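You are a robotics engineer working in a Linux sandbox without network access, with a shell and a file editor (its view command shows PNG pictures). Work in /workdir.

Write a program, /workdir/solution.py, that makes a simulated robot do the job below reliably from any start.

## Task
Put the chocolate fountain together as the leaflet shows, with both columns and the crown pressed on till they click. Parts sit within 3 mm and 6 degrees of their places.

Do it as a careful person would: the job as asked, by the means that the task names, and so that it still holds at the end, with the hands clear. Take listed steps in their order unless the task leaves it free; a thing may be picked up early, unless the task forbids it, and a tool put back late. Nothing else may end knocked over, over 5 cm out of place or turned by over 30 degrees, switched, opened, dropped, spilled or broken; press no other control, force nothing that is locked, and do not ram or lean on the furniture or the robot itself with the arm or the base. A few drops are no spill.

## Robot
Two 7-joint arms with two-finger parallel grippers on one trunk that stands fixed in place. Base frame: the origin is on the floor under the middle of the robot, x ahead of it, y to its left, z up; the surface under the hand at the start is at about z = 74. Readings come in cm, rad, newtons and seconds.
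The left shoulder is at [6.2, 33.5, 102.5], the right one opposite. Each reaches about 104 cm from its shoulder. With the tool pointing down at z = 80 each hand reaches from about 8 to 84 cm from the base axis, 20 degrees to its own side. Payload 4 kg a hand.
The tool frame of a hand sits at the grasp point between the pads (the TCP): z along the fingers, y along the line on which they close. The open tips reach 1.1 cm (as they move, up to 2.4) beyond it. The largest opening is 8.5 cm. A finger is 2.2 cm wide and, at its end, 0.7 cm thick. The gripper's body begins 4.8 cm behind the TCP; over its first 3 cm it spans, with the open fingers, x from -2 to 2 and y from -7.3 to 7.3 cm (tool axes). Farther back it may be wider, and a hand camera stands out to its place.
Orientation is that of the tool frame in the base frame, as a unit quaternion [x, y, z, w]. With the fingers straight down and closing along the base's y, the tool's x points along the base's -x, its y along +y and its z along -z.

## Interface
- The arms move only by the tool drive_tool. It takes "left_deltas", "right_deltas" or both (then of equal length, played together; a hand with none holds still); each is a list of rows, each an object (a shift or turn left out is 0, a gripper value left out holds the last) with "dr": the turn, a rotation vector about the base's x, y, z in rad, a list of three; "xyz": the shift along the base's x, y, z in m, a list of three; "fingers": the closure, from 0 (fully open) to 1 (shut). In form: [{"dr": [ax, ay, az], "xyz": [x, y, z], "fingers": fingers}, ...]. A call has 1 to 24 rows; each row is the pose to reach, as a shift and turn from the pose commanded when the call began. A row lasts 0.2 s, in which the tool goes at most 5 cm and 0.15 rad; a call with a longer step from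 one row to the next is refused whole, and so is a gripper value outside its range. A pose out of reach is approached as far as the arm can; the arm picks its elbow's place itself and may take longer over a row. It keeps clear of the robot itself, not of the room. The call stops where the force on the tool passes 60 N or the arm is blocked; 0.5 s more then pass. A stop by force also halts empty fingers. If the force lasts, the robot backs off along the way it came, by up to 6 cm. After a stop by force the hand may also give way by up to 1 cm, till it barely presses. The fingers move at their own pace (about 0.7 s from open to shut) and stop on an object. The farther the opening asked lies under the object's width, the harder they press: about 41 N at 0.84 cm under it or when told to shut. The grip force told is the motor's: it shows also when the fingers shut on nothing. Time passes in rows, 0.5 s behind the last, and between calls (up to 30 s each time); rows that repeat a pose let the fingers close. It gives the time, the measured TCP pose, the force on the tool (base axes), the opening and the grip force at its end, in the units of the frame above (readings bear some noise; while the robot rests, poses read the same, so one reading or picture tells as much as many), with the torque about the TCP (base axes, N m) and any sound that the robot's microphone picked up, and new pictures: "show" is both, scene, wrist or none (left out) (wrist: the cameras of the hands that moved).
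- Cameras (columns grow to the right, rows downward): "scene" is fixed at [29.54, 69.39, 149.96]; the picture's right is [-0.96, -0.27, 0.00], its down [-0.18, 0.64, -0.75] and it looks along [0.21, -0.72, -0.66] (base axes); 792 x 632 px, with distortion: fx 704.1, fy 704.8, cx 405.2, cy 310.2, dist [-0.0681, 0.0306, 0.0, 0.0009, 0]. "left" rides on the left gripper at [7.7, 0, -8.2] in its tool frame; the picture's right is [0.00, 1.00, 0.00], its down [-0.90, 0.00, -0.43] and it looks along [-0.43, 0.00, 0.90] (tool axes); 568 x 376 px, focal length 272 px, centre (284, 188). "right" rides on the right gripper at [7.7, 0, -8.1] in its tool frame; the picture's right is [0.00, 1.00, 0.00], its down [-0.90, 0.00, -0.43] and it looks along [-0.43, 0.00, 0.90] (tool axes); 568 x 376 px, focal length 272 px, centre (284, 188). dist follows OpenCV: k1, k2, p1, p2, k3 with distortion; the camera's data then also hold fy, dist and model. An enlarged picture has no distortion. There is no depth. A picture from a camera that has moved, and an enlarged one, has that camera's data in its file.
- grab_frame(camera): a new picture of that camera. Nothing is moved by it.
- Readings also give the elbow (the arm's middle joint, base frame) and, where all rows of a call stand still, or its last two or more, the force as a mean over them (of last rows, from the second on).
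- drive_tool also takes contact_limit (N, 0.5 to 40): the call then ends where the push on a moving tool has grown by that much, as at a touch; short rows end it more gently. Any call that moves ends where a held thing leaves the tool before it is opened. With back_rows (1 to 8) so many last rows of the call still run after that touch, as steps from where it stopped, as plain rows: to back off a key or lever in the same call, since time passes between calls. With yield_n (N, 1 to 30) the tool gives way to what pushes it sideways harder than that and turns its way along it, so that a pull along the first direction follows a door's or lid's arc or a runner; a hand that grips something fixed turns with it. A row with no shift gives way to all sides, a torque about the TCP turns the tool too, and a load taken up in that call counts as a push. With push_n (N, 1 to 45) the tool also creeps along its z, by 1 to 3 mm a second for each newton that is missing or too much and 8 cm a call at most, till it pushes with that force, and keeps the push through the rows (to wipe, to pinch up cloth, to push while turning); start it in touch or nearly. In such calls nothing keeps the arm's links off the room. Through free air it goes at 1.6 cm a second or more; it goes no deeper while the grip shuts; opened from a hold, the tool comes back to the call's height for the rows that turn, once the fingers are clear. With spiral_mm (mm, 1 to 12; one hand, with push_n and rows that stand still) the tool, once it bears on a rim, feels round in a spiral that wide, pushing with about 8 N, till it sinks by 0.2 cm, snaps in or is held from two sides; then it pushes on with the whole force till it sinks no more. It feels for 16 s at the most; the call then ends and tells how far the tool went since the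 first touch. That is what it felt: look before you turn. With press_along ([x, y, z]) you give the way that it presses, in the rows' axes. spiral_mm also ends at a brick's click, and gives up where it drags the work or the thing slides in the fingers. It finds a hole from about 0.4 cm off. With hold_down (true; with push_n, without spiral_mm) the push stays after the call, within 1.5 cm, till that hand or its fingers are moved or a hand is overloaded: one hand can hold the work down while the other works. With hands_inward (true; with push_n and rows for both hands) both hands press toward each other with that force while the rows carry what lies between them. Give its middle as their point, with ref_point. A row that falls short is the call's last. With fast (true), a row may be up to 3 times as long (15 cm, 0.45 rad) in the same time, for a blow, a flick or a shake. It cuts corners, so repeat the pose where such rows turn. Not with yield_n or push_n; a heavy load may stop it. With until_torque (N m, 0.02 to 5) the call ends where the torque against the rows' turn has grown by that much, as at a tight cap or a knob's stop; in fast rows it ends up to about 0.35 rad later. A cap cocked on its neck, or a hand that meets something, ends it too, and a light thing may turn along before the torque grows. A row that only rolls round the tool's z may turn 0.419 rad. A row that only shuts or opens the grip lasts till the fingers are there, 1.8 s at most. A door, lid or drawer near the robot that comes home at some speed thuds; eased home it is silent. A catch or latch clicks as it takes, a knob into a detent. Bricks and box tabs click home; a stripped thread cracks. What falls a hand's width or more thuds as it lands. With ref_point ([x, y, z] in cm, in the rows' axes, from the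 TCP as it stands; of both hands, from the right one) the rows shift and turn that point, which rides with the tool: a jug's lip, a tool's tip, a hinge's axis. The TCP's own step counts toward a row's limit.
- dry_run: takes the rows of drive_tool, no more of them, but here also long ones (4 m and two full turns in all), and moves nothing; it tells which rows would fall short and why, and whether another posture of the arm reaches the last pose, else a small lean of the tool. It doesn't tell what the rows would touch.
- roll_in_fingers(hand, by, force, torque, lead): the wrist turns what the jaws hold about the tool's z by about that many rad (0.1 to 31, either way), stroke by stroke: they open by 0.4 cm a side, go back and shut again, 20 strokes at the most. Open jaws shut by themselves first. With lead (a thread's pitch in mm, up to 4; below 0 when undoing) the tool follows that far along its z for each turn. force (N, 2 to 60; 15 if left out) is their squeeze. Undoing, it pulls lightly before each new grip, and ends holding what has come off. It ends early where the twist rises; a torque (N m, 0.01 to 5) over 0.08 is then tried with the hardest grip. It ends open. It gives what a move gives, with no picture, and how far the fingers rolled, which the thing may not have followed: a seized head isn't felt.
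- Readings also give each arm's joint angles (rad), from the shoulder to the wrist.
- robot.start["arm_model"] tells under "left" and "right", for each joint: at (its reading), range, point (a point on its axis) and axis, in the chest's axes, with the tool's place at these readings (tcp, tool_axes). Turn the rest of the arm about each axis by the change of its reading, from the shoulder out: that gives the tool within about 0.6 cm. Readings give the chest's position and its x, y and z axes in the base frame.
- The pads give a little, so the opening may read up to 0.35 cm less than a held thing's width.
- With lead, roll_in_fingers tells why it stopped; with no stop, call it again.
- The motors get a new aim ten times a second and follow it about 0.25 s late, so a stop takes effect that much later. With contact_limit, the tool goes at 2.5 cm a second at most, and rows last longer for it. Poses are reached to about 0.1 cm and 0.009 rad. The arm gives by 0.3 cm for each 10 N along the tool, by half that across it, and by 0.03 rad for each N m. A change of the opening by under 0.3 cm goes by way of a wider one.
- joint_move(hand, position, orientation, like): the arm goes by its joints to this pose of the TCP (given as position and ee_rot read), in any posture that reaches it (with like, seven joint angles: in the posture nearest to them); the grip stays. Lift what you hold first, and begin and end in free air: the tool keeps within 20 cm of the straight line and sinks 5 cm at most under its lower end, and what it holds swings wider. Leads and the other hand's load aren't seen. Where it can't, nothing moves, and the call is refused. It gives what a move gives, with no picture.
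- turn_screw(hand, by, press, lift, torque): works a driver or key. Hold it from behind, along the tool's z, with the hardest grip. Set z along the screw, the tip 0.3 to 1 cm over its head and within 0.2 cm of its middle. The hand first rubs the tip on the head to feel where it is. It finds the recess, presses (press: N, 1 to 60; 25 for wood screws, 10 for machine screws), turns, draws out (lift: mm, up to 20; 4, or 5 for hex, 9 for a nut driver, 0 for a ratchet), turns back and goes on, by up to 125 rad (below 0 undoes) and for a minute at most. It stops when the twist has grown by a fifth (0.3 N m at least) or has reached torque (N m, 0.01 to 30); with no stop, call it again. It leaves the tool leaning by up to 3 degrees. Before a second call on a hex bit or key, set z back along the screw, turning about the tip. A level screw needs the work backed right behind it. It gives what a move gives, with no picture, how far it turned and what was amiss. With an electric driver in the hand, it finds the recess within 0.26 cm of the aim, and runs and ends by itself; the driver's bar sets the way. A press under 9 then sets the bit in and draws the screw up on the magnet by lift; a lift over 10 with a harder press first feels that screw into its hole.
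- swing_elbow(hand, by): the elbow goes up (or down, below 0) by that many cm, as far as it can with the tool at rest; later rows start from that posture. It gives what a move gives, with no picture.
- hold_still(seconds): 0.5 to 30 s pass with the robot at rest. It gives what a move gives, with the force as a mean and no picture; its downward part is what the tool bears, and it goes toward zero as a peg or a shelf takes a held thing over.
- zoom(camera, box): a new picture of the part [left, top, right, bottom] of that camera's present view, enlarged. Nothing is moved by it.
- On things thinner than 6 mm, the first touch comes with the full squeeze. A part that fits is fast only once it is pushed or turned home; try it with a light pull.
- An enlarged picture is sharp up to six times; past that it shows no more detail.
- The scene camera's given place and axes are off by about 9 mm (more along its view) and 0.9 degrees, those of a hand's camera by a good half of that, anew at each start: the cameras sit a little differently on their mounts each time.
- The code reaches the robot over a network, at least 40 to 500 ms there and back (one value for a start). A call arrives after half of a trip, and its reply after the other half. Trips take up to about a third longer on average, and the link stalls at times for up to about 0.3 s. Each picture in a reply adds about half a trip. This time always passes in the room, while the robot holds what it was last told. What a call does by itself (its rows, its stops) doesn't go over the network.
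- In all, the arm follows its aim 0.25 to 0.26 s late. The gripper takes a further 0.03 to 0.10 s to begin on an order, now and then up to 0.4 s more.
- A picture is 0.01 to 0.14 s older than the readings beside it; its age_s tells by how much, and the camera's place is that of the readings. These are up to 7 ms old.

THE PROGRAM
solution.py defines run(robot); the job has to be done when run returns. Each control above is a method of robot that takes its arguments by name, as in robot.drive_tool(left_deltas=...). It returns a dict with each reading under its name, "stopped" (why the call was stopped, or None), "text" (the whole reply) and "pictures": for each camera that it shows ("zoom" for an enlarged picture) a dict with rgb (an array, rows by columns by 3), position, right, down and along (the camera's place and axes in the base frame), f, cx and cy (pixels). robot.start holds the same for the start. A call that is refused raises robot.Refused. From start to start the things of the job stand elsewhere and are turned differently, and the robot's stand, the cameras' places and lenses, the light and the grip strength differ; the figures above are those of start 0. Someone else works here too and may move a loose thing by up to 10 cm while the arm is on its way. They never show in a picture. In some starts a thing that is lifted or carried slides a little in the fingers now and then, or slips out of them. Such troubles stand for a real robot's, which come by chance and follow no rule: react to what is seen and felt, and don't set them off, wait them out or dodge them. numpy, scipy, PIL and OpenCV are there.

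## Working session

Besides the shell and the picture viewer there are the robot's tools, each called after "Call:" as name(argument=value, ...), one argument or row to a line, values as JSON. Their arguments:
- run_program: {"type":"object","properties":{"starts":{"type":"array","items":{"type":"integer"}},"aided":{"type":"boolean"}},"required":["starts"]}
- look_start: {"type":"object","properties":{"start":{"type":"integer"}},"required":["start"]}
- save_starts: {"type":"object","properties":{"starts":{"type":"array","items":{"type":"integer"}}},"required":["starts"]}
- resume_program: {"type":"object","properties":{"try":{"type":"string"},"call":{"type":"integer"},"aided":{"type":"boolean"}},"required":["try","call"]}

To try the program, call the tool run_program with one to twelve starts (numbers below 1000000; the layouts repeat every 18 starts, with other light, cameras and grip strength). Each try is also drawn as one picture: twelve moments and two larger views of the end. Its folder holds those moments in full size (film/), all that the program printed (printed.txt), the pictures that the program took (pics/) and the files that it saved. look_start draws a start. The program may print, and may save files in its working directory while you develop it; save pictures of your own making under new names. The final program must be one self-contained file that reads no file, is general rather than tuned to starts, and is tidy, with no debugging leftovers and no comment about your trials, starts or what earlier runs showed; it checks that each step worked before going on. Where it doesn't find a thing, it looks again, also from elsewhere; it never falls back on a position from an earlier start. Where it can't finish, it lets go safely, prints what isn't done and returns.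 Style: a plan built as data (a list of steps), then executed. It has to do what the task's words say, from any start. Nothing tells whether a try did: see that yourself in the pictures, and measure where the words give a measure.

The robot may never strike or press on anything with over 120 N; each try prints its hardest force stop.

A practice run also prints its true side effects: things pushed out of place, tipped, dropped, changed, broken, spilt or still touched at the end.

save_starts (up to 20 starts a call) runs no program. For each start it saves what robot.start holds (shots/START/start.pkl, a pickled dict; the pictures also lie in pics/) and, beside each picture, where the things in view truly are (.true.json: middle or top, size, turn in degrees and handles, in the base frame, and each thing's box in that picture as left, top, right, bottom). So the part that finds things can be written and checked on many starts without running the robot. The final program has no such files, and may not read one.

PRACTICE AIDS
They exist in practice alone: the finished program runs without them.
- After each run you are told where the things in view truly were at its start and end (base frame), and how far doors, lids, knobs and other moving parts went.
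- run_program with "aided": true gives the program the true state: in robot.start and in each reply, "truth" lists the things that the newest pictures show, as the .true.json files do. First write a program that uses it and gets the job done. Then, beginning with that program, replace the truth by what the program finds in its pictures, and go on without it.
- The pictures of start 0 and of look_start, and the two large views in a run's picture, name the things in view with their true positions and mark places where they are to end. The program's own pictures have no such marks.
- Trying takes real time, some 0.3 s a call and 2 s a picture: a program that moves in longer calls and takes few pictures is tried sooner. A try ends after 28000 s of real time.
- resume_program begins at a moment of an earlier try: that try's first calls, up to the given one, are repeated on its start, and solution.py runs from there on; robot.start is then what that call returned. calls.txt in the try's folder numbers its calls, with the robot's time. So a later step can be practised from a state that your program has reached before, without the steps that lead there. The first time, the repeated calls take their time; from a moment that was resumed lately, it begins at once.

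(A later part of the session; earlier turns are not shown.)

```bash
cd /workdir && cat src/50_job.py dev/hook.py build.sh dev/common.py
```

```text
# ---------------------------------------------------------------- the job

class Fountain:
    """The parts joined so far as one shape; only those without play on their posts show their edges."""

    FIRM = ("base", "basin", "lower column", "upper column")

    def __init__(self, names):
        self.names = names
        self.height = max(SEATS[name] + SHAPES[name].height for name in names)
        self.radius = max(SHAPES[name].radius for name in names)

    def hides(self, points, eye):
        return np.any([SHAPES[name].hides(points - SEATS[name] * UP, eye - SEATS[name] * UP)
                       for name in self.names], 0)

    def edges(self, eye, spacing):
        curves = [(points + SEATS[name] * UP, tangents) for name in self.names if name in self.FIRM
                  for points, tangents in SHAPES[name].curves(eye - SEATS[name] * UP, spacing)]
        points, tangents = map(np.concatenate, zip(*curves))
        seen = ~self.hides(points, eye)
        return points[seen], tangents[seen]


LEVEL_SLACK = (0.3, 0.3, 0.02, 0, 0, 0)


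class Job:
    def __init__(self, robot):
        self.arms = Arms(robot)
        self.level = 74.0
        self.places = {}
        self.joined = ["base"]

    # ---- what stands where

    def shape(self, name):
        return Fountain(self.joined) if name == "base" else SHAPES[name]

    def home(self, name):
        return nudged(self.places["base"], SEATS[name] * UP)

    def things(self, but=()):
        """(shape, pose) of all that is known to stand on the table."""
        poses = {**self.places, **{name: self.home(name) for name in self.joined if "base" in self.places}}
        return [(SHAPES[name], pose) for name, pose in poses.items() if name not in but]

    def clearance(self, tool, opening, but=()):
        balls = hand_balls(opening)
        centres = transform(tool, balls[:, :3])
        gaps = [(centres[:, 2] - self.level - balls[:, 3])[balls[:, 2] < -1].min()]
        for shape, pose in self.things(but):
            local = transform(inverse(pose), centres)
            outside = np.c_[norm(local[:, :2]) - shape.radius, np.abs(local[:, 2] - shape.height / 2) - shape.height / 2]
            gaps.append((norm(np.maximum(outside, 0)) - balls[:, 3]).min())
        return min(gaps)

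    def safe_height(self):
        return self.level + max(Fountain(self.joined).height, 17.0) + 6.0

    def travel(self, hand, target):
        """Takes an empty hand up, across and down to a pose."""
        arms = self.arms
        tool = arms.tool(hand)
        if norm(tool[:2, 3] - target[:2, 3]) > 1.5 or norm(turn_between(tool, target)) > 0.1:
            if tool[2, 3] < self.safe_height() - 0.5:
                arms.shift(hand, (self.safe_height() - tool[2, 3]) * UP)
            above = nudged(target, max(self.safe_height() - target[2, 3], 0) * UP)
            arms.move(hand, above)
            arms.raise_elbow(hand)
        if norm(arms.tool(hand)[:3, 3] - target[:3, 3]) > 0.5:
            if not arms.move(hand, target, pace=1.0, contact_limit=8):
                raise Trouble("the hand met something on its way")

    def park(self, hand):
        rest = leaning(0.3 * SIDE[hand], 0.6, (50, 47 * SIDE[hand], self.level + 38))
        if norm(self.arms.tool(hand)[:3, 3] - rest[:3, 3]) > 3:
            self.travel(hand, rest)

    def viewpoint(self, hand, target, distance, slant, yaw):
        """A tool pose that looks at the target from slant off the vertical, as near to that as the arm can."""
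        natural = self.arms.bearing(hand, target)
        for ease in np.linspace(0, 1, 11):
            heading, tip = yaw + ease * (natural - yaw), slant + ease ** 2 * (0.15 - slant)
            tool = leaning(heading, tip + 0.35)
            lens = target + (distance + 8 * ease) * ring(-np.sin(tip), np.cos(tip), heading)
            tool[:3, 3] = lens - tool[:3, :3] @ LENS
            if self.arms.strain(hand, tool) < 0.8:
                break
        return tool

    def survey(self):
        arms, views = self.arms, []
        for hand in HANDS:
            arms.shift(hand, max(self.level + 34 - arms.tool(hand)[2, 3], 0) * UP)
            arms.swing(hand, leaning(0.0, 0.6, (58, 32 * SIDE[hand], self.level + 38)))
            views.append(arms.look(hand))
        for hand in HANDS:
            self.travel(hand, leaning(0.0, 0.35, (42, 17 * SIDE[hand], self.level + 40)))
            views.append(arms.look(hand))
        groups = identify(views, RIMS, self.level, 1.0)
        spots = np.array([group[0][1].pose[:3, 3] for group in groups.values()])
        for hand in HANDS:
            self.park(OTHER[hand])
            middle = np.array([*np.median(spots, 0)[:2], self.level]) + (0, 14 * SIDE[hand], 0)
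            for yaw, slant in ((0.5, 0.2), (-0.1, -0.15), (-0.3, 0.6), (-1.1, 0.25)):
                self.travel(hand, self.viewpoint(hand, middle, 40, slant, yaw * SIDE[hand]))
                views.append(arms.look(hand))
        groups = identify(views, RIMS, self.level, 1.0)
        places, self.level = calibrate(views, groups, arms.mounts, self.level)
        self.places = {name: pose for name, pose in places.items()
                       if sum(judge([view], SHAPES[name], pose).share > 0.5 for view in views) >= 2}
        self.places["auger"] = nudged(self.places["stand"], STAND_HEIGHT * UP)

    def relocate(self, view, name, covers=()):
        """Measures an upright thing again in a view; tells whether it was found there."""
        shape, known = self.shape(name), self.places[name]
        sighting = fit([view], shape, snap([view], shape, known, 0.6, covers), LEVEL_SLACK, covers)
        if sighting.share < 0.5:
            others = [pose for _, pose in self.things(but=(name, "auger"))]
            free = [other for other in spot(view, name, self.level, 0.02)
                    if all(norm(other.pose[:2, 3] - pose[:2, 3]) > 3 for pose in others)]
            sighting = max(free + [sighting], key=lambda other: other.share)
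        if sighting.share >= 0.5:
            self.places[name] = nudged(known, [*(sighting.pose - known)[:2, 3], 0])
        return sighting.share >= 0.5

    # ---- gripping

    def cost(self, hand, step, low, high, but):
        arms = self.arms
        cost = max(arms.strain(hand, low), arms.strain(hand, high))
        if np.isfinite(cost):
            gap = self.clearance(low, step.opening, but)
            cost += np.inf if gap < 0.3 else max(2.5 - gap, 0) ** 2 / 2
            cost += 0.3 * wrapped(yaw_of(low) - 0.7 * arms.bearing(hand, low[:3, 3])) ** 2
        return cost

    def best_spin(self, hand, step, pose, grip, spins, height, but):
        """The cost and tool pose of the best way round for a grip on a part at a pose."""
        tools = [pose @ pose_of(turn=spin * UP) @ grip for spin in spins]
        return min(((self.cost(hand, step, tool, nudged(tool, max(height - tool[2, 3], 3) * UP), but), tool)
                    for tool in tools), key=lambda pair: pair[0])

    def best_placing(self, hand, step, grip):
        spins = np.arange(0, 2 * np.pi, np.pi / 2 if step.keyed else 0.1)
        height = self.level + Fountain(self.joined).height + 2 + grip[2, 3]
        return self.best_spin(hand, step, self.home(step.part), grip, spins, height, [step.part, *self.joined])

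    def choose_grip(self, step):
        pose, options = self.places[step.part], []
        for hand in HANDS:
            for rank, lean in enumerate(step.leans):
                spins = np.arange(0, 2 * np.pi, 0.1)
                for some in (spins[:, None] if step.keyed else [spins]):
                    cost, tool = self.best_spin(hand, step, pose, step.grip(lean), some, self.safe_height(),
                                                [step.part])
                    if np.isfinite(cost):
                        cost += self.best_placing(hand, step, inverse(pose) @ tool)[0]
                        options.append((cost + 0.25 * rank - 0.004 * SIDE[hand] * pose[1, 3], hand, tool))
        cost, hand, tool = min(options, key=lambda option: option[0], default=(np.inf, None, None))
        if not np.isfinite(cost):
            raise Trouble("no hand can grip it where it is")
        return hand, tool

    def measure_spindle(self, hand, heading):
        arms, shape = self.arms, SHAPES["spindle"]
        self.travel(hand, self.viewpoint(hand, on_axis(self.places["base"], 9.5), 21, 0.2, heading))
        view = arms.look(hand)
        if not self.relocate(view, "base"):
            raise Trouble("the base isn't where it was")
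        close = arms.look_closely(view, [on_axis(self.places["base"], 9.0)], 2.0)
        covers = [(SHAPES[name], self.home(name)) for name in self.joined[1:]]
        guesses = [snap([close], shape, nudged(self.places["base"], turn=yaw * UP), 0.25, covers)
                   for yaw in np.arange(0, np.pi / 2, np.pi / 18)]
        best = max((fit([close], shape, guess, (0.1, 0.1, 0.02, 0, 0, 0.2), covers) for guess in guesses),
                   key=lambda sighting: sighting.share)
        self.places["base"] = pose_of([*best.pose[:2, 3], self.level], yaw_of(best.pose) * UP)
        return best

    def measure_auger(self, hand, heading):
        arms, shape = self.arms, SHAPES["auger"]
        self.travel(hand, self.viewpoint(hand, on_axis(self.places["stand"], 9.0), 29, 0.55, heading))
        view = arms.look(hand)
        if not self.relocate(view, "stand"):
            raise Trouble("the peg stand isn't where it was")
        pose = nudged(self.places["stand"], STAND_HEIGHT * UP)
        close = arms.look_closely(view, [on_axis(pose, 0), on_axis(pose, shape.height)], 1.0)
        guesses = [snap([close], shape, nudged(pose, turn=yaw * UP), 0.2) for yaw in np.arange(0, 2 * np.pi, 0.3)]
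        guesses.sort(key=lambda guess: -judge([close], shape, guess).share)
        best = max((fit([close], shape, guess, (0.1, 0.1, 0.02, 0.005, 0.005, 0.3)) for guess in guesses[:4]),
                   key=lambda sighting: sighting.share)
        self.places["auger"] = best.pose
        return best

    def pick(self, step):
        arms, name, shape = self.arms, step.part, SHAPES[step.part]
        hand, tool = self.choose_grip(step)
        self.park(OTHER[hand])
        if step.post == "spindle":
            self.measure_spindle(hand, 0.7 * arms.bearing(hand, self.places["base"][:3, 3]))
        if step.keyed:
            self.measure_auger(hand, yaw_of(tool))
            hand, tool = self.choose_grip(step)
            self.park(OTHER[hand])
        grip = inverse(self.places[name]) @ tool
        self.travel(hand, nudged(tool, 7 * UP))
        if not step.keyed and not self.relocate(arms.look(hand), name):
            raise Trouble("it isn't where it was")
        arms.set_opening(hand, step.opening)
        tool = self.places[name] @ grip
        self.travel(hand, nudged(tool, 0.3 * UP))
        arms.settle(hand, tool)
        arms.set_opening(hand, 0)
        if abs(arms.opening(hand) - step.width) > 0.4:
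            raise Trouble("the fingers didn't close on it")
        held = inverse(arms.tool(hand)) @ self.places.pop(name)
        arms.shift(hand, 2.5 * UP, pace=0.4)
        return hand, held

    def in_hand(self, view, step, held):
        """The held part's pose, which may have slid or swung between the pads."""
        shape, tool = SHAPES[step.part], view.tool
        pads = tool @ pose_of((tip_reach(step.width) - 1.0) * UP)
        sighting = fit([view], shape, snap([view], shape, tool @ held, 0.15), (0.2, 0.05, 0.2, 0.005, 0.05, 0.005),
                       frame=pads)
        return sighting

    def measure_post(self, view, step, covers):
        shape, pose = SHAPES[step.post], self.home(step.post)
        covers = covers + [(SHAPES[name], self.home(name)) for name in self.joined[1:] if name != step.post]
        sighting = fit([view], shape, snap([view], shape, pose, 0.15, covers), LEVEL_SLACK, covers)
        if sighting.share > 0.4 and sighting.matched > 40:
            self.places["base"][:2, 3] = sighting.pose[:2, 3]
        return sighting

    def put_on(self, step, hand, held):
        arms, shape = self.arms, SHAPES[step.part]
        view = arms.look(hand)
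        held = inverse(view.tool) @ self.in_hand(view, step, held).pose
        _, seated = self.best_placing(hand, step, inverse(held))
        top = Fountain(self.joined).height
        over = nudged(seated, (max(top, 16.0 if "auger" in self.places else 0) + 2.0 - step.seat) * UP)
        back = ring(-(0.0 if step.part == "basin" else shape.radius + 1.5), 0.0, yaw_of(seated))
        if not (arms.shift(hand, (over[2, 3] - arms.tool(hand)[2, 3]) * UP, pace=2.0)
                and arms.move(hand, nudged(over, back), pace=2.0)):
            raise Trouble("it left the fingers")
        arms.raise_elbow(hand)
        arms.move(hand, nudged(over, back))
        if step.part != "basin":
            view = arms.look(hand)
            covers = [(shape, view.tool @ held)]
            if not self.relocate(view, "base", covers):
                raise Trouble("the base isn't where it was")
            close = arms.look_closely(view, [on_axis(self.places["base"], POST_TOPS[step.post])], 2.5)
            self.measure_post(close, step, covers)
        pose = arms.tool(hand) @ held
        arms.shift(hand, [*(self.places["base"] - pose)[:2, 3], 0], pace=2.0)
        arms.shift(hand, (self.level + top + 0.8 - on_axis(pose, step.mouth)[2]) * UP, pace=0.5, contact_limit=5)
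        for _ in range(3):
            view = arms.look(hand)
            pose = view.tool @ held
            close = arms.look_closely(view, [on_axis(pose, step.mouth), on_axis(pose, min(shape.height, step.tips + 2))],
                                      step.width / 2 + 0.8)
            pose = self.in_hand(close if step.keyed else view, step, held).pose
            held = inverse(view.tool) @ pose
            self.measure_post(close, step, [(shape, pose)])
            if tilt_of(pose) < 0.012:
                break
            arms.move(hand, nudged(view.tool, turn=turn_onto(pose[:3, 2], UP), about=on_axis(pose, step.mouth)))

        def aim(height):
            tool = arms.tool(hand)
            return nudged(tool, on_axis(self.places["base"], height) - on_axis(tool @ held, step.mouth))

        def above_seat():
            return (arms.tool(hand) @ held)[2, 3] - self.level - step.seat

        arms.settle(hand, aim(top + 0.8))
        arms.move(hand, aim(POST_TOPS[step.post] + 0.3), pace=0.5, contact_limit=4)
        arms.settle(hand, aim(POST_TOPS[step.post] + 0.3), 0.05)
        arms.shift(hand, -(above_seat() + 0.25) * UP, pace=0.2, contact_limit=7)
        note("above seat", round(above_seat(), 2))
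        if step.clicks:
            arms.shift(hand, -(above_seat() + 1.0) * UP, pace=0.1, contact_limit=30)
            note("above seat", round(above_seat(), 2), arms.clicks)
        arms.set_opening(hand, step.opening)
        arms.shift(hand, max(self.level + max(top, step.seat + shape.height) + 6 - arms.tool(hand)[2, 3], 4) * UP,
                   pace=1.5)
        self.joined.append(step.part)
        view = arms.look(hand)
        self.relocate(view, "base")
        covers = [(SHAPES[name], self.home(name)) for name in self.joined[1:-1]]
        sighting = fit([view], shape, self.home(step.part), (0.2, 0.2, 0.3, 0.03, 0.03, 0), covers)
        note("after", (sighting.pose - self.home(step.part))[:3, 3], tilt_of(sighting.pose))


def run(robot):
    job = Job(robot)
    try:
        job.survey()
        for step in PLAN:
            job.put_on(step, *job.pick(step))
    except Trouble as trouble:
        print("Not done:", trouble)
        return
    for hand in HANDS:
        job.park(hand)


# ================= development logging (not part of the solution)
import json as _json, pickle as _pickle, time as _time, traceback as _tb
from PIL import Image as _Image
np.set_printoptions(suppress=True, precision=2, linewidth=200)
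_L = {'n': 0, 'depth': 0, 'calls': 0, 'quiet': 0}
def note(*a):
    with open('log.txt', 'a') as f: print('  ' * _L['depth'] + ' '.join(_fmt(x) for x in a), file=f)
def _fmt(x):
    if isinstance(x, Sighting): return f'<{_fmt(x.pose)} {x.matched}/{x.in_view}={x.share:.2f}>'
    if isinstance(x, np.ndarray) and x.shape == (4, 4): return f'{x[:3,3]}y{np.degrees(yaw_of(x)):.1f}t{np.degrees(tilt_of(x)):.1f}'
    if isinstance(x, View): return f'v{getattr(x,"n","")}'
    if isinstance(x, Step): return x.part
    if isinstance(x, Shape): return [k for k, v in SHAPES.items() if v is x][0]
    if isinstance(x, (list, tuple)): return '(' + ','.join(_fmt(y) for y in x[:4]) + ')'
    if isinstance(x, dict): return '{' + ', '.join(f'{k}:{_fmt(v)}' for k, v in x.items()) + '}'
    if isinstance(x, float): return f'{x:.3f}'
    return str(x)[:400]
def _trace(cls, name):
    f = getattr(cls, name)
    def g(self, *a, **k):
        note('>', name, *a); _L['depth'] += 1
        try: r = f(self, *a, **k)
        except Exception as e:
            _L['depth'] -= 1; note('!', name, repr(e)); raise
        _L['depth'] -= 1
        if r is not None: note('<', name, r)
        if name == 'survey': note('level', float(self.level), *[np.r_[m[:3,3], 100*Rotation.from_matrix(m[:3,:3]).as_rotvec()] for m in self.arms.mounts.values()]); [note(k, v) for k, v in self.places.items()]
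        return r
    setattr(cls, name, g)
_SKIP = {'shape','home','things','clearance','safe_height','cost','best_spin','best_placing','viewpoint','covers','others','part_pose','held_pose'}
for _c in [globals()[n] for n in ('Job','Bench','Fitter','Hold') if n in globals()]:
    for _n, _f in list(vars(_c).items()):
        if type(_f).__name__ == 'function' and not _n.startswith('_') and _n not in _SKIP: _trace(_c, _n)
_vinit = View.__init__
def _vi(self, picture, hand, tool, opening, mounts):
    _vinit(self, picture, hand, tool, opening, mounts)
    _L['n'] += 1; self.n = _L['n']
    _Image.fromarray(picture['rgb']).save(f'v{self.n}.png', compress_level=1)
    _pickle.dump(({k: v for k, v in picture.items() if k != 'rgb'}, hand, tool, opening, dict(mounts), _L.get('truth')), open(f'v{self.n}.pkl', 'wb'))
View.__init__ = _vi
_call = Arms.call
def _c2(self, control, **k):
    try: r = _call(self, control, **k)
    except Exception as e:
        note('REFUSED', control, repr(e)); raise
    _L['calls'] += 1
    if 'truth' in r: _L['truth'] = r['truth']
    if control in ('zoom', 'grab_frame'): return r
    h = k.get('hand') or ('left' if 'left_deltas' in k else 'right' if 'right_deltas' in k else _L.get('h', 'left')); _L['h'] = h
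    rows = k.get(h + '_deltas', [{}])
    extra = [l.replace("the force on the tool changed by as much as was asked; the commanded pose now lies on the row's line, as far along as the tool got", 'TOUCH') for l in r['text'].split('\n') if not l.startswith(('left_', 'right_', 'chest', 'time', 'left joints', 'right joints'))]
    note(f"#{_L['calls']}", control[:5], h[0], np.array(rows[-1].get('xyz', [])) * 100, {a: b for a, b in k.items() if a in ('contact_limit', 'push_n', 'spiral_mm', 'by')} or '', '->', self.tool(h), 'F', np.array(r[h + '_ft_force']), 'w', r[h + '_grip_width'],
         *(['q', np.array(r[h + '_joint angles'])] if len(rows) > 4 and 'contact_limit' not in k or control != 'drive_tool' else []), *['| ' + e for e in extra])
    return r
Arms.call = _c2
#!/bin/sh
# build.sh dev|final
cd /workdir
cat src/*.py > solution.py
[ "$1" = dev ] && cat dev/hook.py $2 >> solution.py
python3 -c "import solution"
import json, glob, os, sys, pickle
from PIL import Image
for _f in sorted(glob.glob('/workdir/src/*.py')): exec(compile(open(_f).read(),_f,'exec'))
np.set_printoptions(suppress=True,precision=3,linewidth=170)
def loadview(f,h,mounts):
    d=json.load(open(f+'.json')); d['rgb']=np.array(Image.open(f+'.png').convert('RGB'))
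    G=np.eye(4);G[:3]=np.column_stack([d[k] for k in ("right","down","along","position")])
    M=np.eye(4);M[:3]=np.column_stack([[0,1,0],[-.9028,0,-.43],[-.43,0,.9028],[7.69,0,-8.12 if h=='left' else -8.2]])
    v=View(d,h,G@inverse(M),d.get('width',8.5),mounts); v.name=f; v.rgb=d['rgb']; v.meta=d
    return v
def draw(v,items,k=1,mask=False):
    im=v.rgb.copy() if hasattr(v,'rgb') else v.image.astype(np.uint8)
    if k!=1: im=cv2.resize(im,None,fx=k,fy=k,interpolation=cv2.INTER_CUBIC)
    if mask:
        cs,_=cv2.findContours(cv2.resize(v.clear_area(),None,fx=k,fy=k).astype(np.uint8),cv2.RETR_LIST,cv2.CHAIN_APPROX_SIMPLE); cv2.drawContours(im,cs,-1,(0,255,255),1)
    for it in items:
        for q in Outline(v,*it).pixels: cv2.circle(im,tuple(int(c) for c in ((q+.5)*k-.5)*16),10,(0,0,255) if it[0] in (SHAPES['base'],SHAPES['spindle']) else (255,0,0),-1,cv2.LINE_AA,4)
    return im
def sheet(ims,cols,out='/workdir/v/a.png'):
    ims=list(ims)
    while len(ims)%cols: ims.append(ims[0]*0)
    Image.fromarray(np.vstack([np.hstack(ims[i:i+cols]) for i in range(0,len(ims),cols)])).save(out)
TN={'base':'fountain base','stand':'peg stand','basin':'fountain basin','auger':'fountain auger','lower column':'lower fountain column','upper column':'upper fountain column','large tier':'large fountain tier','middle tier':'middle fountain tier','small tier':'small fountain tier','crown':'fountain crown'}
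def mvec(m): return np.r_[m[:3,3],Rotation.from_matrix(m[:3,:3]).as_rotvec()*100]
```

```bash
cd /workdir && wc runs/007_start1/log.txt runs/007_start7/log.txt && grep -v -E "^ *> (travel|park)" runs/007_start1/log.txt | grep -v -E "#[0-9]+ (swing|joint)" | awk '!/ q \[/ || /\|/' | cut -c1-260 | sed -n 1,150p
```

```text
  446  5457 33500 runs/007_start1/log.txt
  281  3519 21438 runs/007_start7/log.txt
  727  8976 54938 total
> survey
  #1 drive l [0. 0. 0.]  -> [ 43.28  15.52 109.78]y180.0t180.0 F [ 0.3 -0.5  1. ] w 8.500
  #4 drive r [0.   0.   7.25]  -> [ 52.82 -32.99 107.92]y180.0t179.7 F [1.  0.  0.3] w 8.530
level 73.976 [ 0.27 -0.14  0.65 -0.26  0.54 -0.59] [ 0.17 -0.38 -0.26  0.64 -0.29  0.41]
basin [66.72 19.97 73.98]y0.0t0.0
base [66.74 -2.47 73.98]y0.0t0.0
small tier [ 48.46 -16.06  73.98]y0.0t0.0
middle tier [ 50.13 -29.59  73.98]y0.0t0.0
large tier [ 68.64 -25.3   73.98]y0.0t0.0
stand [49.05  8.81 73.98]y0.0t0.0
lower column [47.1  20.89 73.98]y0.0t0.0
upper column [57.71 33.77 73.98]y0.0t0.0
crown [ 69.37 -40.9   73.98]y0.0t0.0
auger [49.05  8.81 75.38]y0.0t0.0
> pick basin
  > choose_grip basin
  < choose_grip (left,[66.   19.66 77.16]y22.9t145.6)
  > measure_spindle left -0.374
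      #31 drive l [-0.15  0.07 -3.89] {contact_limit:8} -> [60.64 -0.11 93.14]y-21.6t148.5 F [ 0.3 -0.2 -0.7] w 8.500
    > relocate v13 base
    < relocate True
  < measure_spindle <[66.74 -2.48 73.98]y72.5t0.0 267/480=0.55>
    #34 drive l [0.   0.   3.84]  -> [60.71 -0.02 96.98]y-21.3t148.6 F [ 0.  -0.3  0.3] w 8.500
    #36 drive l [  0.1   -0.01 -12.89] {contact_limit:8} -> [66.06 19.57 83.96]y22.4t145.6 F [ 0.4  0.4 -0.4] w 8.500
  > relocate v15 basin
  < relocate True
  #38 drive l []  -> [66.07 19.56 83.99]y22.4t145.6 F [ 0.5  0.4 -0.4] w 5.330
    #39 drive l [-0.07  0.15 -6.53] {contact_limit:8} -> [66.09 19.64 77.63]y22.9t145.5 F [ 1.  -0.1  0.2] w 5.330
  #40 drive l [-0.07  0.06 -0.38]  -> [66.03 19.81 77.14]y22.9t145.6 F [ 0.   0.4 -0.2] w 5.330
  #41 drive l [-0.02 -0.08  0.02]  -> [65.91 19.63 77.2 ]y22.7t145.6 F [-0.5 -0.2 -0.2] w 5.330
  #42 drive l [ 0.08  0.07 -0.03]  -> [65.98 19.79 77.17]y22.7t145.6 F [-0.2 -0.3  0.3] w 5.330
  #43 drive l [ 0.02 -0.06 -0.01]  -> [66.03 19.72 77.19]y22.7t145.6 F [-1.   0.5  0.4] w 5.330
  #44 drive l []  -> [66.01 19.75 77.18]y22.7t145.6 F [-0.7  0.7 -0.8] w 2.670
< pick (left,[-1.17  0.03  3.08]y26.9t145.6)
> put_on basin left [-1.17  0.03  3.08]y26.9t145.6
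  > in_hand v16 basin [-1.17  0.03  3.08]y26.9t145.6
  < in_hand <[66.73 20.02 76.44]y-0.1t0.0 396/416=0.93>
  #49 drive l [-0.04  0.06 -0.02]  -> [65.84 -2.34 95.15]y-6.6t145.6 F [-0.6  0.9 -1.4] w 2.670
  #50 drive l [ 0.07 -0.07  0.  ]  -> [65.94 -2.48 95.14]y-6.6t145.6 F [-0.6 -0.3 -1.3] w 2.670
  #51 drive l [-0.   -0.   -6.87] {contact_limit:5} -> [65.87 -2.49 88.3 ]y-6.6t145.6 F [ 0.2  0.1 -1.8] w 2.670
  > in_hand v17 basin [-1.12 -0.05  3.12]y26.9t145.7
  < in_hand <[66.67 -2.58 85.07]y-29.5t0.4 377/416=0.89>
  > measure_post v18 basin ((basin,[66.67 -2.58 85.07]y-29.5t0.4))
  < measure_post <[66.76 -2.48 73.97]y72.5t0.0 201/310=0.63>
  #54 drive l [0.07 0.08 0.  ]  -> [65.97 -2.46 88.3 ]y-6.7t145.6 F [ 0.6  0.1 -1.9] w 2.670
  #55 drive l [-0.01  0.07 -0.49] {contact_limit:4} -> [65.96 -2.33 87.77]y-6.6t145.6 F [-1.  -0.3 -2.3] w 2.670
  #56 drive l [ 0.   -0.05  0.03]  -> [65.98 -2.39 87.81]y-6.7t145.6 F [ 0.6 -0.9 -2.1] w 2.670
  #57 drive l [-0.   -0.   -3.85] {contact_limit:7} -> [66.05 -2.42 84.2 ]y-6.8t145.5 F [ 0.  -0.4  2.4] w 2.670
  above seat -0.000
  #58 drive l []  -> [66.04 -2.41 84.19]y-6.8t145.5 F [-0.4 -0.4  0.2] w 5.360
  > relocate v19 base
  < relocate True
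  after [-0.    0.    0.01] 0.001
> pick auger
  > choose_grip auger
  < choose_grip (right,[48.75  8.61 90.79]y34.4t165.7)
      #61 drive l [0.   0.   6.19]  -> [65.9  -2.23 96.82]y-6.5t145.8 F [-0.2  1.1 -0.8] w 5.360
  > measure_spindle right 0.328
      #64 drive r [ 0.03  0.01 -3.86] {contact_limit:8} -> [60.66 -4.5  93.09]y18.8t148.6 F [-0.6 -0.1 -0.4] w 8.530
    > relocate v20 base
    < relocate True
  < measure_spindle <[66.77 -2.44 73.98]y71.9t0.0 228/398=0.56>
  > measure_auger right 0.600
      #67 drive r [0.   0.   3.89]  -> [60.55 -4.62 97.02]y18.9t148.7 F [ 0.4  0.3 -0.4] w 8.530
    > relocate v22 stand
    < relocate True
  < measure_auger <[49.06  8.84 75.38]y-81.8t0.0 908/1224=0.74>
  > choose_grip auger
  < choose_grip (right,[48.78  8.62 90.79]y38.5t165.7)
  #72 drive r []  -> [49.1   8.64 97.57]y38.5t165.9 F [ 0.2 -0.1  0.4] w 3.490
    #73 drive r [-0.32 -0.02 -6.48] {contact_limit:8} -> [48.52  8.61 91.29]y38.5t165.9 F [-0.1  0.4 -0.5] w 3.490
  #74 drive r [ 0.21  0.01 -0.4 ]  -> [48.63  8.51 90.74]y38.5t166.0 F [0.7 0.1 0. ] w 3.490
  #75 drive r [0.12 0.09 0.04]  -> [48.82  8.61 90.83]y38.5t165.9 F [ 0.  -0.8  0. ] w 3.490
  #76 drive r []  -> [48.81  8.61 90.84]y38.5t165.9 F [-0.5  0.2  0.8] w 0.860
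< pick (right,[-3.44 -0.01 15.07]y119.5t165.8)
> put_on auger right [-3.44 -0.01 15.07]y119.5t165.8
  > in_hand v24 auger [-3.44 -0.01 15.07]y119.5t165.8
  < in_hand <[48.99  8.86 77.82]y-81.9t0.3 161/326=0.48>
  #81 drive r [-0.07 -0.14  0.03]  -> [ 63.85  -3.21 102.6 ]y12.4t165.8 F [-0.7  0.6 -0.4] w 0.860
  > relocate v25 base ((auger,[64.15 -2.99 87.13]y-107.8t0.2))
  < relocate True
  > measure_post v26 auger ((auger,[64.15 -2.99 87.13]y-107.8t0.2))
  < measure_post <[66.77 -2.45 73.98]y71.9t0.0 134/290=0.45>
  #84 drive r [2.62 0.54 0.  ]  -> [ 66.5   -2.72 102.41]y12.3t165.7 F [ 0.1  0.  -1. ] w 0.860
  #85 drive r [-0.   -0.   -1.35] {contact_limit:5} -> [ 66.38  -2.7  101.13]y12.3t165.7 F [-0.8  0.9 -0.7] w 0.860
  > in_hand v28 auger [-3.45 -0.04 15.09]y119.5t165.9
  < in_hand <[66.69 -2.53 85.6 ]y-107.9t0.3 865/1142=0.75>
  > measure_post v28 auger ((auger,[66.69 -2.53 85.6 ]y-107.9t0.3))
  < measure_post <[66.75 -2.46 73.98]y71.9t0.0 30/52=0.50>
  #88 drive r [0.07 0.06 0.14]  -> [ 66.49  -2.66 101.26]y12.3t165.7 F [-0.4  0.2  0.1] w 0.860
  #89 drive r [-0.03  0.04 -1.16] {contact_limit:4} -> [ 66.53  -2.65 100.13]y12.3t165.7 F [-0.3  0.8 -0.7] w 0.860
  #90 drive r [-0.05  0.02 -0.02]  -> [ 66.52  -2.65 100.15]y12.3t165.7 F [ 0.1 -0.8 -1.6] w 0.860
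  #91 drive r [-0.05  0.02 -0.04]  -> [ 66.51  -2.64 100.02]y12.3t165.7 F [-0.6  0.2 -1.3] w 0.860
  #92 drive r [-0.04  0.01  0.07]  -> [ 66.36  -2.55 100.17]y12.3t165.7 F [0.7 0.2 0.4] w 0.860
  #93 drive r [ 0.08 -0.06 -0.05]  -> [ 66.53  -2.64 100.03]y12.3t165.7 F [ 0.1  0.3 -1. ] w 0.860
  #94 drive r [-0.   -0.   -1.88] {contact_limit:7} -> [66.46 -2.64 98.34]y12.5t165.7 F [-0.1 -0.4  1.9] w 0.860
  above seat -0.060
  #95 drive r []  -> [66.46 -2.62 98.24]y11.9t165.6 F [ 0.7 -0.3 -0.4] w 3.540
  #96 drive r [0.   0.   5.24]  -> [ 66.39  -2.64 103.42]y12.0t165.6 F [-0.1 -0.1 -0.5] w 3.540
  > relocate v29 base
  < relocate True
  after [-0.26  0.04 -0.32] 0.005
> pick lower column
  > choose_grip lower column
  < choose_grip (right,[46.44 20.53 83.22]y28.6t145.6)
    #99 drive r [ -0.03  -0.08 -13.25] {contact_limit:8} -> [46.47 20.5  90.3 ]y28.9t145.8 F [-0.4 -0.7 -0.5] w 3.540
  > relocate v30 lower column
  < relocate True
  #101 drive r []  -> [46.46 20.52 90.28]y29.0t145.8 F [-0.2 -0.5 -0.3] w 6.170
    #102 drive r [-0.02  0.05 -6.76] {contact_limit:8} -> [46.45 20.54 83.5 ]y29.0t145.8 F [ 0.2 -0.6  0.6] w 6.170
  #103 drive r [-0.    0.02 -0.23]  -> [46.44 20.52 83.29]y29.0t145.8 F [-0.2  0.  -1.6] w 6.170
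  #104 drive r [ 0.    0.04 -0.06]  -> [46.42 20.63 83.28]y29.0t145.8 F [ 0.1 -0.6  0. ] w 6.170
  #105 drive r []  -> [46.45 20.62 83.26]y29.0t145.8 F [ 0.1 -0.4  0.4] w 3.470
< pick (right,[-4.62  0.02  8.08]y33.8t145.8)
> put_on lower column right [-4.62  0.02  8.08]y33.8t145.8
  > in_hand v31 lower column [-4.62  0.02  8.08]y33.8t145.8
  < in_hand <[47.12 20.86 76.5 ]y0.0t0.6 243/262=0.90>
  #110 drive r [-0.07  0.1  -0.19]  -> [ 62.46  -3.33 108.73]y9.9t145.4 F [-0.5 -0.4 -0.1] w 3.470
  > relocate v32 base ((lower column,[63.23 -3.15 99.5 ]y-18.9t0.4))
  < relocate True
  > measure_post v33 lower column ((lower column,[63.23 -3.15 99.5 ]y-18.9t0.4))
  < measure_post <[66.86 -2.46 80.98]y71.9t0.0 36/44=0.69>
  #113 drive r [3.6  0.69 0.  ]  -> [ 66.08  -2.64 108.71]y9.9t145.4 F [-0.3  0.6 -0.7] w 3.470
  #114 drive r [-0.   -0.   -1.22] {contact_limit:5} -> [ 66.05  -2.59 107.5 ]y10.0t145.4 F [-0.7  0.   0. ] w 3.470
  > in_hand v34 lower column [-4.6  -0.02  8.05]y33.7t145.7
  < in_hand <[66.76 -2.46 98.36]y-18.8t0.3 181/254=0.69>
  > measure_post v35 lower column ((lower column,[66.76 -2.46 98.36]y-18.8t0.3))
  < measure_post <[66.77 -2.47 80.98]y71.9t0.0 70/117=0.56>
  #117 drive r [ 0.01 -0.   -0.06]  -> [ 66.07  -2.58 107.45]y9.9t145.4 F [-0.3 -0.3 -1.2] w 3.470
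  #118 drive r [ -0.01  -0.   -11.79] {contact_limit:4} -> [66.01 -2.56 95.62]y9.9t145.4 F [-0.8  0.4 -0.1] w 3.470
  #119 drive r [-0.   -0.   -3.44] {contact_limit:4} -> [65.96 -2.53 92.21]y9.9t145.4 F [-0.1  0.3 -1.2] w 3.470
  #120 drive r [ 0.08 -0.04  0.01]  -> [65.98 -2.55 92.18]y9.9t145.4 F [ 0.7 -0.1 -0.2] w 3.470
  #121 drive r [ 0.06 -0.03  0.03]  -> [66.13 -2.6  92.18]y9.9t145.4 F [-1.   0.5 -1. ] w 3.470
  #122 drive r [-0.06  0.01  0.03]  -> [66.03 -2.67 92.28]y9.9t145.4 F [ 0.3 -0.5 -0.9] w 3.470
  #123 drive r [ 0.02  0.07 -0.05]  -> [66.1  -2.49 92.27]y9.9t145.4 F [-0.2  0.4  0. ] w 3.470
  #124 drive r [-0. -0. -2.] {contact_limit:7} -> [66.11 -2.59 90.63]y9.8t145.4 F [-2.1 -1.8  6. ] w 3.470 | heard: snap
  above seat 0.110
  #125 drive r [-0.   -0.   -1.11] {contact_limit:30} -> [66.1  -2.59 90.61]y9.6t144.7 F [-6.3 -3.6 17.7] w 3.470
  above seat 0.100 0
  #126 drive r []  -> [66.14 -2.59 90.61]y9.6t144.7 F [0.1 1.1 0.8] w 6.070
  > relocate v36 base
  < relocate True
  after [ 0.05 -0.1   0.15] 0.014
> pick large tier
  > choose_grip large tier
  < choose_grip (right,[ 68.   -25.04  78.38]y-22.0t145.6)
    #129 drive r [0.   0.   1.56]  -> [ 66.02  -2.64 103.6 ]y9.7t145.6 F [-0.4  0.1 -0.2] w 6.070
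    #131 drive r [ -0.04  -0.22 -17.96] {contact_limit:8} -> [ 68.08 -25.19  85.39]y-22.1t145.6 F [-0.8  0.5  0.2] w 6.070
  > relocate v37 large tier
  < relocate True
```

```bash
cd /workdir && grep -E "above seat|heard|after|put_on|< in_hand|< measure_post|contact_limit:(7|30)" runs/007_start1/log.txt | cut -c1-220 | sed -n 25,100p
```

```text
  after [ 0.05 -0.1   0.15] 0.014
> put_on large tier right [-1.95  0.06  4.05]y-26.0t145.6
  < in_hand <[ 68.69 -25.33  76.57]y0.0t0.3 242/314=0.75>
  < measure_post <[66.91 -2.48 81.38]y71.9t0.0 5/7=0.33>
  < in_hand <[66.8 -2.6 96.6]y27.2t0.5 238/320=0.73>
  < measure_post <[66.81 -2.44 81.39]y71.9t0.0 302/447=0.66>
  #154 drive r [-0.  -0.  -4.7] {contact_limit:7} -> [66.14 -2.44 89.66]y5.3t144.9 F [-1.2 -0.8  3.3] w 4.300
  #155 drive r [-0.  -0.  -0.2] {contact_limit:7} -> [66.15 -2.43 89.66]y5.2t144.8 F [-2.1 -1.2  6.5] w 4.300
  above seat 0.170
  after [-0.03  0.05  0.41] 0.023
> put_on upper column left [-3.63 -0.03  6.66]y-50.1t145.4
  < in_hand <[57.78 33.72 76.31]y-0.1t0.1 223/258=0.84>
  < measure_post <[66.83 -2.47 81.4 ]y71.9t0.0 257/282=0.89>
  < in_hand <[66.75 -2.43 98.27]y21.3t0.1 197/257=0.74>
  < measure_post <[66.82 -2.43 81.38]y71.9t0.0 285/309=0.90>
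  #182 drive l [-0. -0. -2.] {contact_limit:7} -> [66.08 -2.05 96.93]y-23.3t145.2 F [0.3 0.  2.4] w 3.350
  above seat 0.050
  #183 drive l [-0.   -0.   -1.05] {contact_limit:30} -> [66.18 -2.15 96.82]y-23.4t144.7 F [-2.5  2.1 13. ] w 3.350 | heard: snap, pop
  above seat -0.050 0
  after [ 0.05  0.01 -0.02] 0.004
> put_on middle tier left [-1.99 -0.05  4.04]y-38.3t145.7
  < in_hand <[ 50.11 -29.52  76.44]y-0.0t0.3 398/446=0.88>
  < measure_post <[66.82 -2.41 89.33]y71.9t0.0 259/282=0.89>
  < in_hand <[66.93 -2.36 96.95]y9.8t0.1 377/443=0.84>
  < measure_post <[66.87 -2.4  89.34]y71.9t0.0 401/529=0.75>
  #211 drive l [-0.   -0.   -4.74] {contact_limit:7} -> [66.21 -2.13 95.84]y-23.6t145.6 F [ 0.4  0.2 -0.9] w 4.280
  #212 drive l [-0.   -0.   -1.78] {contact_limit:7} -> [66.24 -2.17 94.48]y-23.4t145.6 F [-0.5  0.   4.7] w 4.280
  above seat 0.090
  after [0.03 0.03 0.03] 0.007
> put_on small tier left [-1.65  0.05  3.59]y-19.3t145.6
  < in_hand <[ 48.61 -15.95  76.35]y0.0t0.1 359/413=0.85>
  < measure_post <[66.83 -2.4  89.32]y71.9t0.0 291/318=0.89>
  < in_hand <[66.83 -2.52 97.3 ]y-7.7t0.2 306/414=0.73>
  < measure_post <[66.85 -2.39 89.32]y71.9t0.0 390/478=0.80>
  #240 drive l [-0.   -0.   -3.86] {contact_limit:7} -> [66.22 -2.16 97.03]y-23.8t145.3 F [0.1 0.4 4.3] w 4.150
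  above seat 0.150
  after [-0.    0.03  0.12] 0.003
> put_on crown right [-1.48 -0.01  3.11]y27.1t145.5
  < in_hand <[ 69.43 -40.7   76.43]y0.1t0.3 266/318=0.82>
  < measure_post <[66.81 -2.39 89.39]y71.9t0.0 251/318=0.77>
  < in_hand <[66.81 -2.45 98.2 ]y-1.4t1.7 235/312=0.73>
  < measure_post <[66.8  -2.4  89.37]y71.9t0.0 163/287=0.55>
  < in_hand <[66.71 -2.46 98.23]y-1.4t0.3 252/314=0.78>
  < measure_post <[66.82 -2.4  89.38]y71.9t0.0 119/217=0.53>
  #269 drive r [-0.  -0.  -1.8] {contact_limit:7} -> [66.6  -2.61 99.42]y21.6t146.8 F [0.4 0.8 4.1] w 5.400 | heard: snap
  above seat -0.010
  #270 drive r [-0.   -0.   -0.99] {contact_limit:30} -> [66.65 -2.58 99.41]y21.5t146.4 F [-0.8 -1.3 12.7] w 5.400
  above seat -0.010 0
  after [-0.02 -0.01  0.03] 0.024
```

```bash
cd /workdir && grep -v -E "^ *> (travel|park)" runs/007_start7/log.txt | sed -e 's/ q \[[^]]*\]//' | cut -c1-330 | sed -n 28,110p
```

```text
crown [ 66.19 -32.74  74.03]y0.0t0.0
lower column [38.37 42.32 74.03]y0.0t0.0
auger [31.32 13.04 75.43]y0.0t0.0
> pick basin
  > choose_grip basin
  < choose_grip (right,[51.33 21.98 77.21]y22.9t145.6)
  > measure_spindle right 0.449
      #31 drive r [ 8.37 17.27 -4.54]  -> [42.12 -4.81 97.07]y26.2t148.6 F [-0.4  0.6 -0.8] w 8.530
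      #32 drive r [-0.07  0.06 -3.94] {contact_limit:8} -> [41.96 -4.71 93.13]y25.7t148.4 F [-0.5  0.2 -0.1] w 8.530
    > relocate v13 base
    < relocate True
  < measure_spindle <[47.87 -1.89 74.03]y8.7t0.0 303/460=0.65>
    #35 drive r [0.  0.  3.9]  -> [41.95 -4.73 97.13]y25.7t148.4 F [ 0.2 -0.6 -0.4] w 8.530
    #36 drive r [ 9.38 26.71 -0.1 ]  -> [51.47 21.87 97.09]y23.1t145.6 F [ 1.3 -1.1 -0.2] w 8.530
    #37 drive r [ -0.14   0.11 -12.88] {contact_limit:8} -> [51.28 21.99 84.07]y23.1t145.6 F [-0.4 -0.2  0.4] w 8.530
  > relocate v15 basin
  < relocate True
  #39 drive r []  -> [51.29 21.99 84.09]y23.1t145.6 F [-0.1  0.4  0.5] w 5.330
    #40 drive r [ 0.05  0.05 -6.58] {contact_limit:8} -> [51.37 22.   77.51]y23.1t145.6 F [0.1 0.2 0.7] w 5.330
  #41 drive r [-0.02  0.04 -0.24]  -> [51.41 21.99 77.28]y23.1t145.6 F [-0.7 -0.9  0. ] w 5.330
  #42 drive r [-0.05  0.04 -0.06]  -> [51.28 22.09 77.19]y23.1t145.6 F [ 0.1  0.3 -0.1] w 5.330
  #43 drive r []  -> [51.27 22.1  77.2 ]y23.1t145.6 F [ 0.8 -0.2  0.9] w 2.650
  #44 drive r [0.  0.  2.5]  -> [51.27 22.08 79.74]y23.1t145.6 F [0.4 0.3 0.5] w 0.010 | stopped in row 7 (right hand): the held thing left the tool; the commanded pose is now the measured one
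< pick (right,[-1.1   0.1   3.09]y27.5t145.6)
> put_on basin right [-1.1   0.1   3.09]y27.5t145.6
  > in_hand v16 basin [-1.1   0.1   3.09]y27.5t145.6
  < in_hand <[52.23 22.45 76.61]y-0.0t1.0 7/264=0.03>
  #46 drive r [ 0.   0.  15.4]  -> [51.21 22.07 95.09]y23.1t145.6 F [-0.4 -0.4  0.4] w 0.010
  #47 drive r [ -4.43 -23.9    0.05]  -> [46.85 -1.71 95.06]y-1.6t144.7 F [-0.9 -1.1  0.2] w 0.010
  #48 drive r [-0.07 -0.12  0.08]  -> [46.74 -1.9  95.15]y-1.7t144.6 F [0.7 0.5 0.2] w 0.010
  #49 drive r [0.04 0.09 0.  ]  -> [46.84 -1.81 95.18]y-1.7t144.7 F [-0.3 -0.7  0.2] w 0.010
  #50 drive r [-0.   -0.   -6.92] {contact_limit:5} -> [46.79 -1.79 88.24]y-1.7t144.7 F [-0.3  0.5 -0.3] w 0.010
  > in_hand v17 basin [-0.92  0.05  3.16]y27.8t144.6
  < in_hand <[47.9  -1.97 85.08]y-25.0t0.4 7/268=0.03>
  > measure_post v18 basin ((basin,[47.9  -1.97 85.08]y-25.0t0.4))
  < measure_post <[47.87 -1.89 74.03]y8.7t0.0 0/0=0.00>
  #53 drive r [-0.03  0.06  0.04]  -> [46.75 -1.71 88.31]y-1.6t144.6 F [ 1.  -0.5  0.4] w 0.010
  #54 drive r [ 0.   -0.02 -0.53] {contact_limit:4} -> [46.78 -1.75 87.83]y-1.5t144.7 F [-0.5 -0.2 -0.5] w 0.010
  #55 drive r [-0.   -0.   -3.89] {contact_limit:7} -> [46.76 -1.8  86.47]y-1.7t144.6 F [-0.6 -0.3  1.5] w 0.010 | stopped in row 10 (right hand): TOUCH
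  above seat 2.290
  #56 drive r []  -> [46.81 -1.83 86.5 ]y-1.7t144.7 F [1.  0.2 0.3] w 5.280
  #57 drive r [0.   0.   4.53]  -> [46.72 -1.78 91.01]y-1.6t144.7 F [ 0.3 -0.2 -0.4] w 5.280
  > relocate v19 base
  < relocate True
  after [-0.   -0.01 -0.01] 0.001
> pick auger
  > choose_grip auger
  < choose_grip (left,[30.95 13.04 90.84]y0.0t165.7)
      #59 drive r [0.   0.   6.02]  -> [46.78 -1.89 97.04]y-1.4t144.7 F [ 0.7  0.  -0.3] w 5.280
      #60 drive r [  3.22 -45.11  14.99]  -> [ 49.97 -46.88 112.04]y-17.5t145.4 F [-0.7 -0.1 -0.4] w 5.280
      #61 swing r [] {by:3.054} -> [ 49.98 -46.85 112.03]y-17.5t145.4 F [ 0.3  1.2 -1. ] w 5.280
  > measure_spindle left -0.167
      #62 drive l [ -4.63 -23.44 -15.12]  -> [45.23 23.44 97.05]y-10.8t148.8 F [-0.6 -0.4 -0.4] w 8.520
      #63 drive l [ 0.1   0.14 -1.53] {contact_limit:8} -> [45.43 23.7  95.48]y-10.7t148.8 F [0.5 0.4 0. ] w 8.520
    > relocate v20 base
    < relocate True
  < measure_spindle <[47.88 -1.96 74.03]y8.7t0.0 0/0=0.00>
  > measure_auger left 0.000
      #66 drive l [0.   0.   1.55]  -> [45.37 23.64 97.11]y-10.7t148.7 F [-0.7  0.1 -0.2] w 8.520
      #67 drive l [-22.36  -4.79  10.17]  -> [ 23.1   18.98 107.22]y-34.9t146.7 F [ 0.7  0.  -0.1] w 8.520
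    > relocate v22 stand
    < relocate True
  < measure_auger <[31.29 13.   75.4 ]y-89.0t0.1 945/1125=0.83>
  > choose_grip auger
  < choose_grip (right,[31.   12.84 90.81]y31.4t165.8)
      #70 drive l [26.9  28.02  4.81]  -> [ 49.92  46.91 112.03]y16.9t146.0 F [ 0.8 -0.1 -0.4] w 8.520
    #71 drive r [-18.97  59.69 -14.22]  -> [30.99 12.76 97.87]y31.2t166.0 F [-0.3  0.9  0.3] w 5.280
  #72 drive r []  -> [30.9  12.78 97.88]y31.5t165.9 F [ 0.2 -0.2  0. ] w 3.470
    #73 drive r [ 0.1   0.06 -6.77] {contact_limit:8} -> [31.12 12.8  91.13]y31.5t166.0 F [-0.7 -0.3  0.8] w 3.470
  #74 drive r [-0.1   0.03 -0.25]  -> [31.05 12.9  90.88]y31.5t165.9 F [ 0.3 -0.2 -0.5] w 3.470
  #75 drive r []  -> [31.06 12.88 90.85]y31.4t165.9 F [ 0.4  0.3 -0.1] w 0.870
  #76 drive r [0.  0.  2.5]  -> [31.05 12.84 93.37]y31.5t165.9 F [-1.3 -0.3 -0.1] w 0.870
< pick (right,[-3.51 -0.08 15.05]y119.5t165.8)
> put_on auger right [-3.51 -0.08 15.05]y119.5t165.8
  > in_hand v24 auger [-3.51 -0.08 15.05]y119.5t165.8
  < in_hand <[31.35 13.   77.88]y-88.9t0.2 229/335=0.67>
  #78 drive r [0.   0.   9.14]  -> [ 31.04  12.85 102.53]y31.4t166.0 F [-0.5 -0.1 -0.4] w 0.870
  #79 drive r [ 14.55 -16.66  -0.02]  -> [ 45.55  -3.82 102.53]y39.1t165.9 F [ 0.8 -0.3  0. ] w 0.870
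  #80 drive r [ 0.04  0.01 -0.02]  -> [ 45.54  -3.81 102.56]y39.0t165.9 F [-0.2 -0.2  0.1] w 0.870
  > relocate v25 base ((auger,[45.81 -3.6  87.07]y-81.4t0.2))
  < relocate True
  > measure_post v26 auger ((auger,[45.81 -3.6  87.07]y-81.4t0.2))
  < measure_post <[52.07 22.68 74.03]y8.7t0.0 0/0=0.00>
```

```bash
cd /workdir && grep -E "above seat|heard|after|put_on|< in_hand|stopped|REFUSED|!" runs/007_start7/log.txt | sed -e 's/ q \[[^]]*\]//' | cut -c1-250; cat runs/007_start7/printed.txt; ls runs/007_start7 | head -30
```

```text
  #44 drive r [0.  0.  2.5]  -> [51.27 22.08 79.74]y23.1t145.6 F [0.4 0.3 0.5] w 0.010 | stopped in row 7 (right hand): the held thing left the tool; the commanded pose is now the measured one
> put_on basin right [-1.1   0.1   3.09]y27.5t145.6
  < in_hand <[52.23 22.45 76.61]y-0.0t1.0 7/264=0.03>
  < in_hand <[47.9  -1.97 85.08]y-25.0t0.4 7/268=0.03>
  #55 drive r [-0.   -0.   -3.89] {contact_limit:7} -> [46.76 -1.8  86.47]y-1.7t144.6 F [-0.6 -0.3  1.5] w 0.010 | stopped in row 10 (right hand): TOUCH
  above seat 2.290
  after [-0.   -0.01 -0.01] 0.001
> put_on auger right [-3.51 -0.08 15.05]y119.5t165.8
  < in_hand <[31.35 13.   77.88]y-88.9t0.2 229/335=0.67>
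  < in_hand <[52.15 22.74 85.72]y-81.4t0.2 963/1173=0.82>
  above seat -0.280
  after [-0.   -0.22 -0.02] 0.026
> put_on lower column right [-4.68  0.03  8.06]y67.5t145.4
  < in_hand <[38.38 42.4  76.56]y-0.0t0.6 215/260=0.80>
  < in_hand <[46.66 19.58 98.24]y-30.6t0.4 95/270=0.34>
  above seat -0.220
  above seat -1.020 0
  after [-0.05  0.06  0.01] 0.014
> put_on large tier left [-1.94 -0.07  4.07]y-32.3t145.6
  < in_hand <[ 51.89 -22.67  76.55]y-0.0t0.1 345/356=0.95>
  < in_hand <[47.94 -1.9  96.76]y54.3t0.1 312/355=0.86>
  above seat -0.210
  after [ 0.06  0.16 -0.27] 0.030
> put_on upper column right [-3.64 -0.08  6.69]y39.8t145.5
  < in_hand <[34.83 25.86 76.6 ]y0.0t0.2 202/241=0.81>
! put_on Trouble("the base isn't where it was")
Not done: the base isn't where it was
calls.txt
film
film.png
log.txt
pics
printed.txt
solution.py
v1.pkl
v1.png
v10.pkl
v10.png
v11.pkl
v11.png
v12.pkl
v12.png
v13.pkl
v13.png
v14.pkl
v14.png
v15.pkl
v15.png
v16.pkl
v16.png
v17.pkl
v17.png
v18.pkl
v18.png
v19.pkl
v19.png
v2.pkl
```

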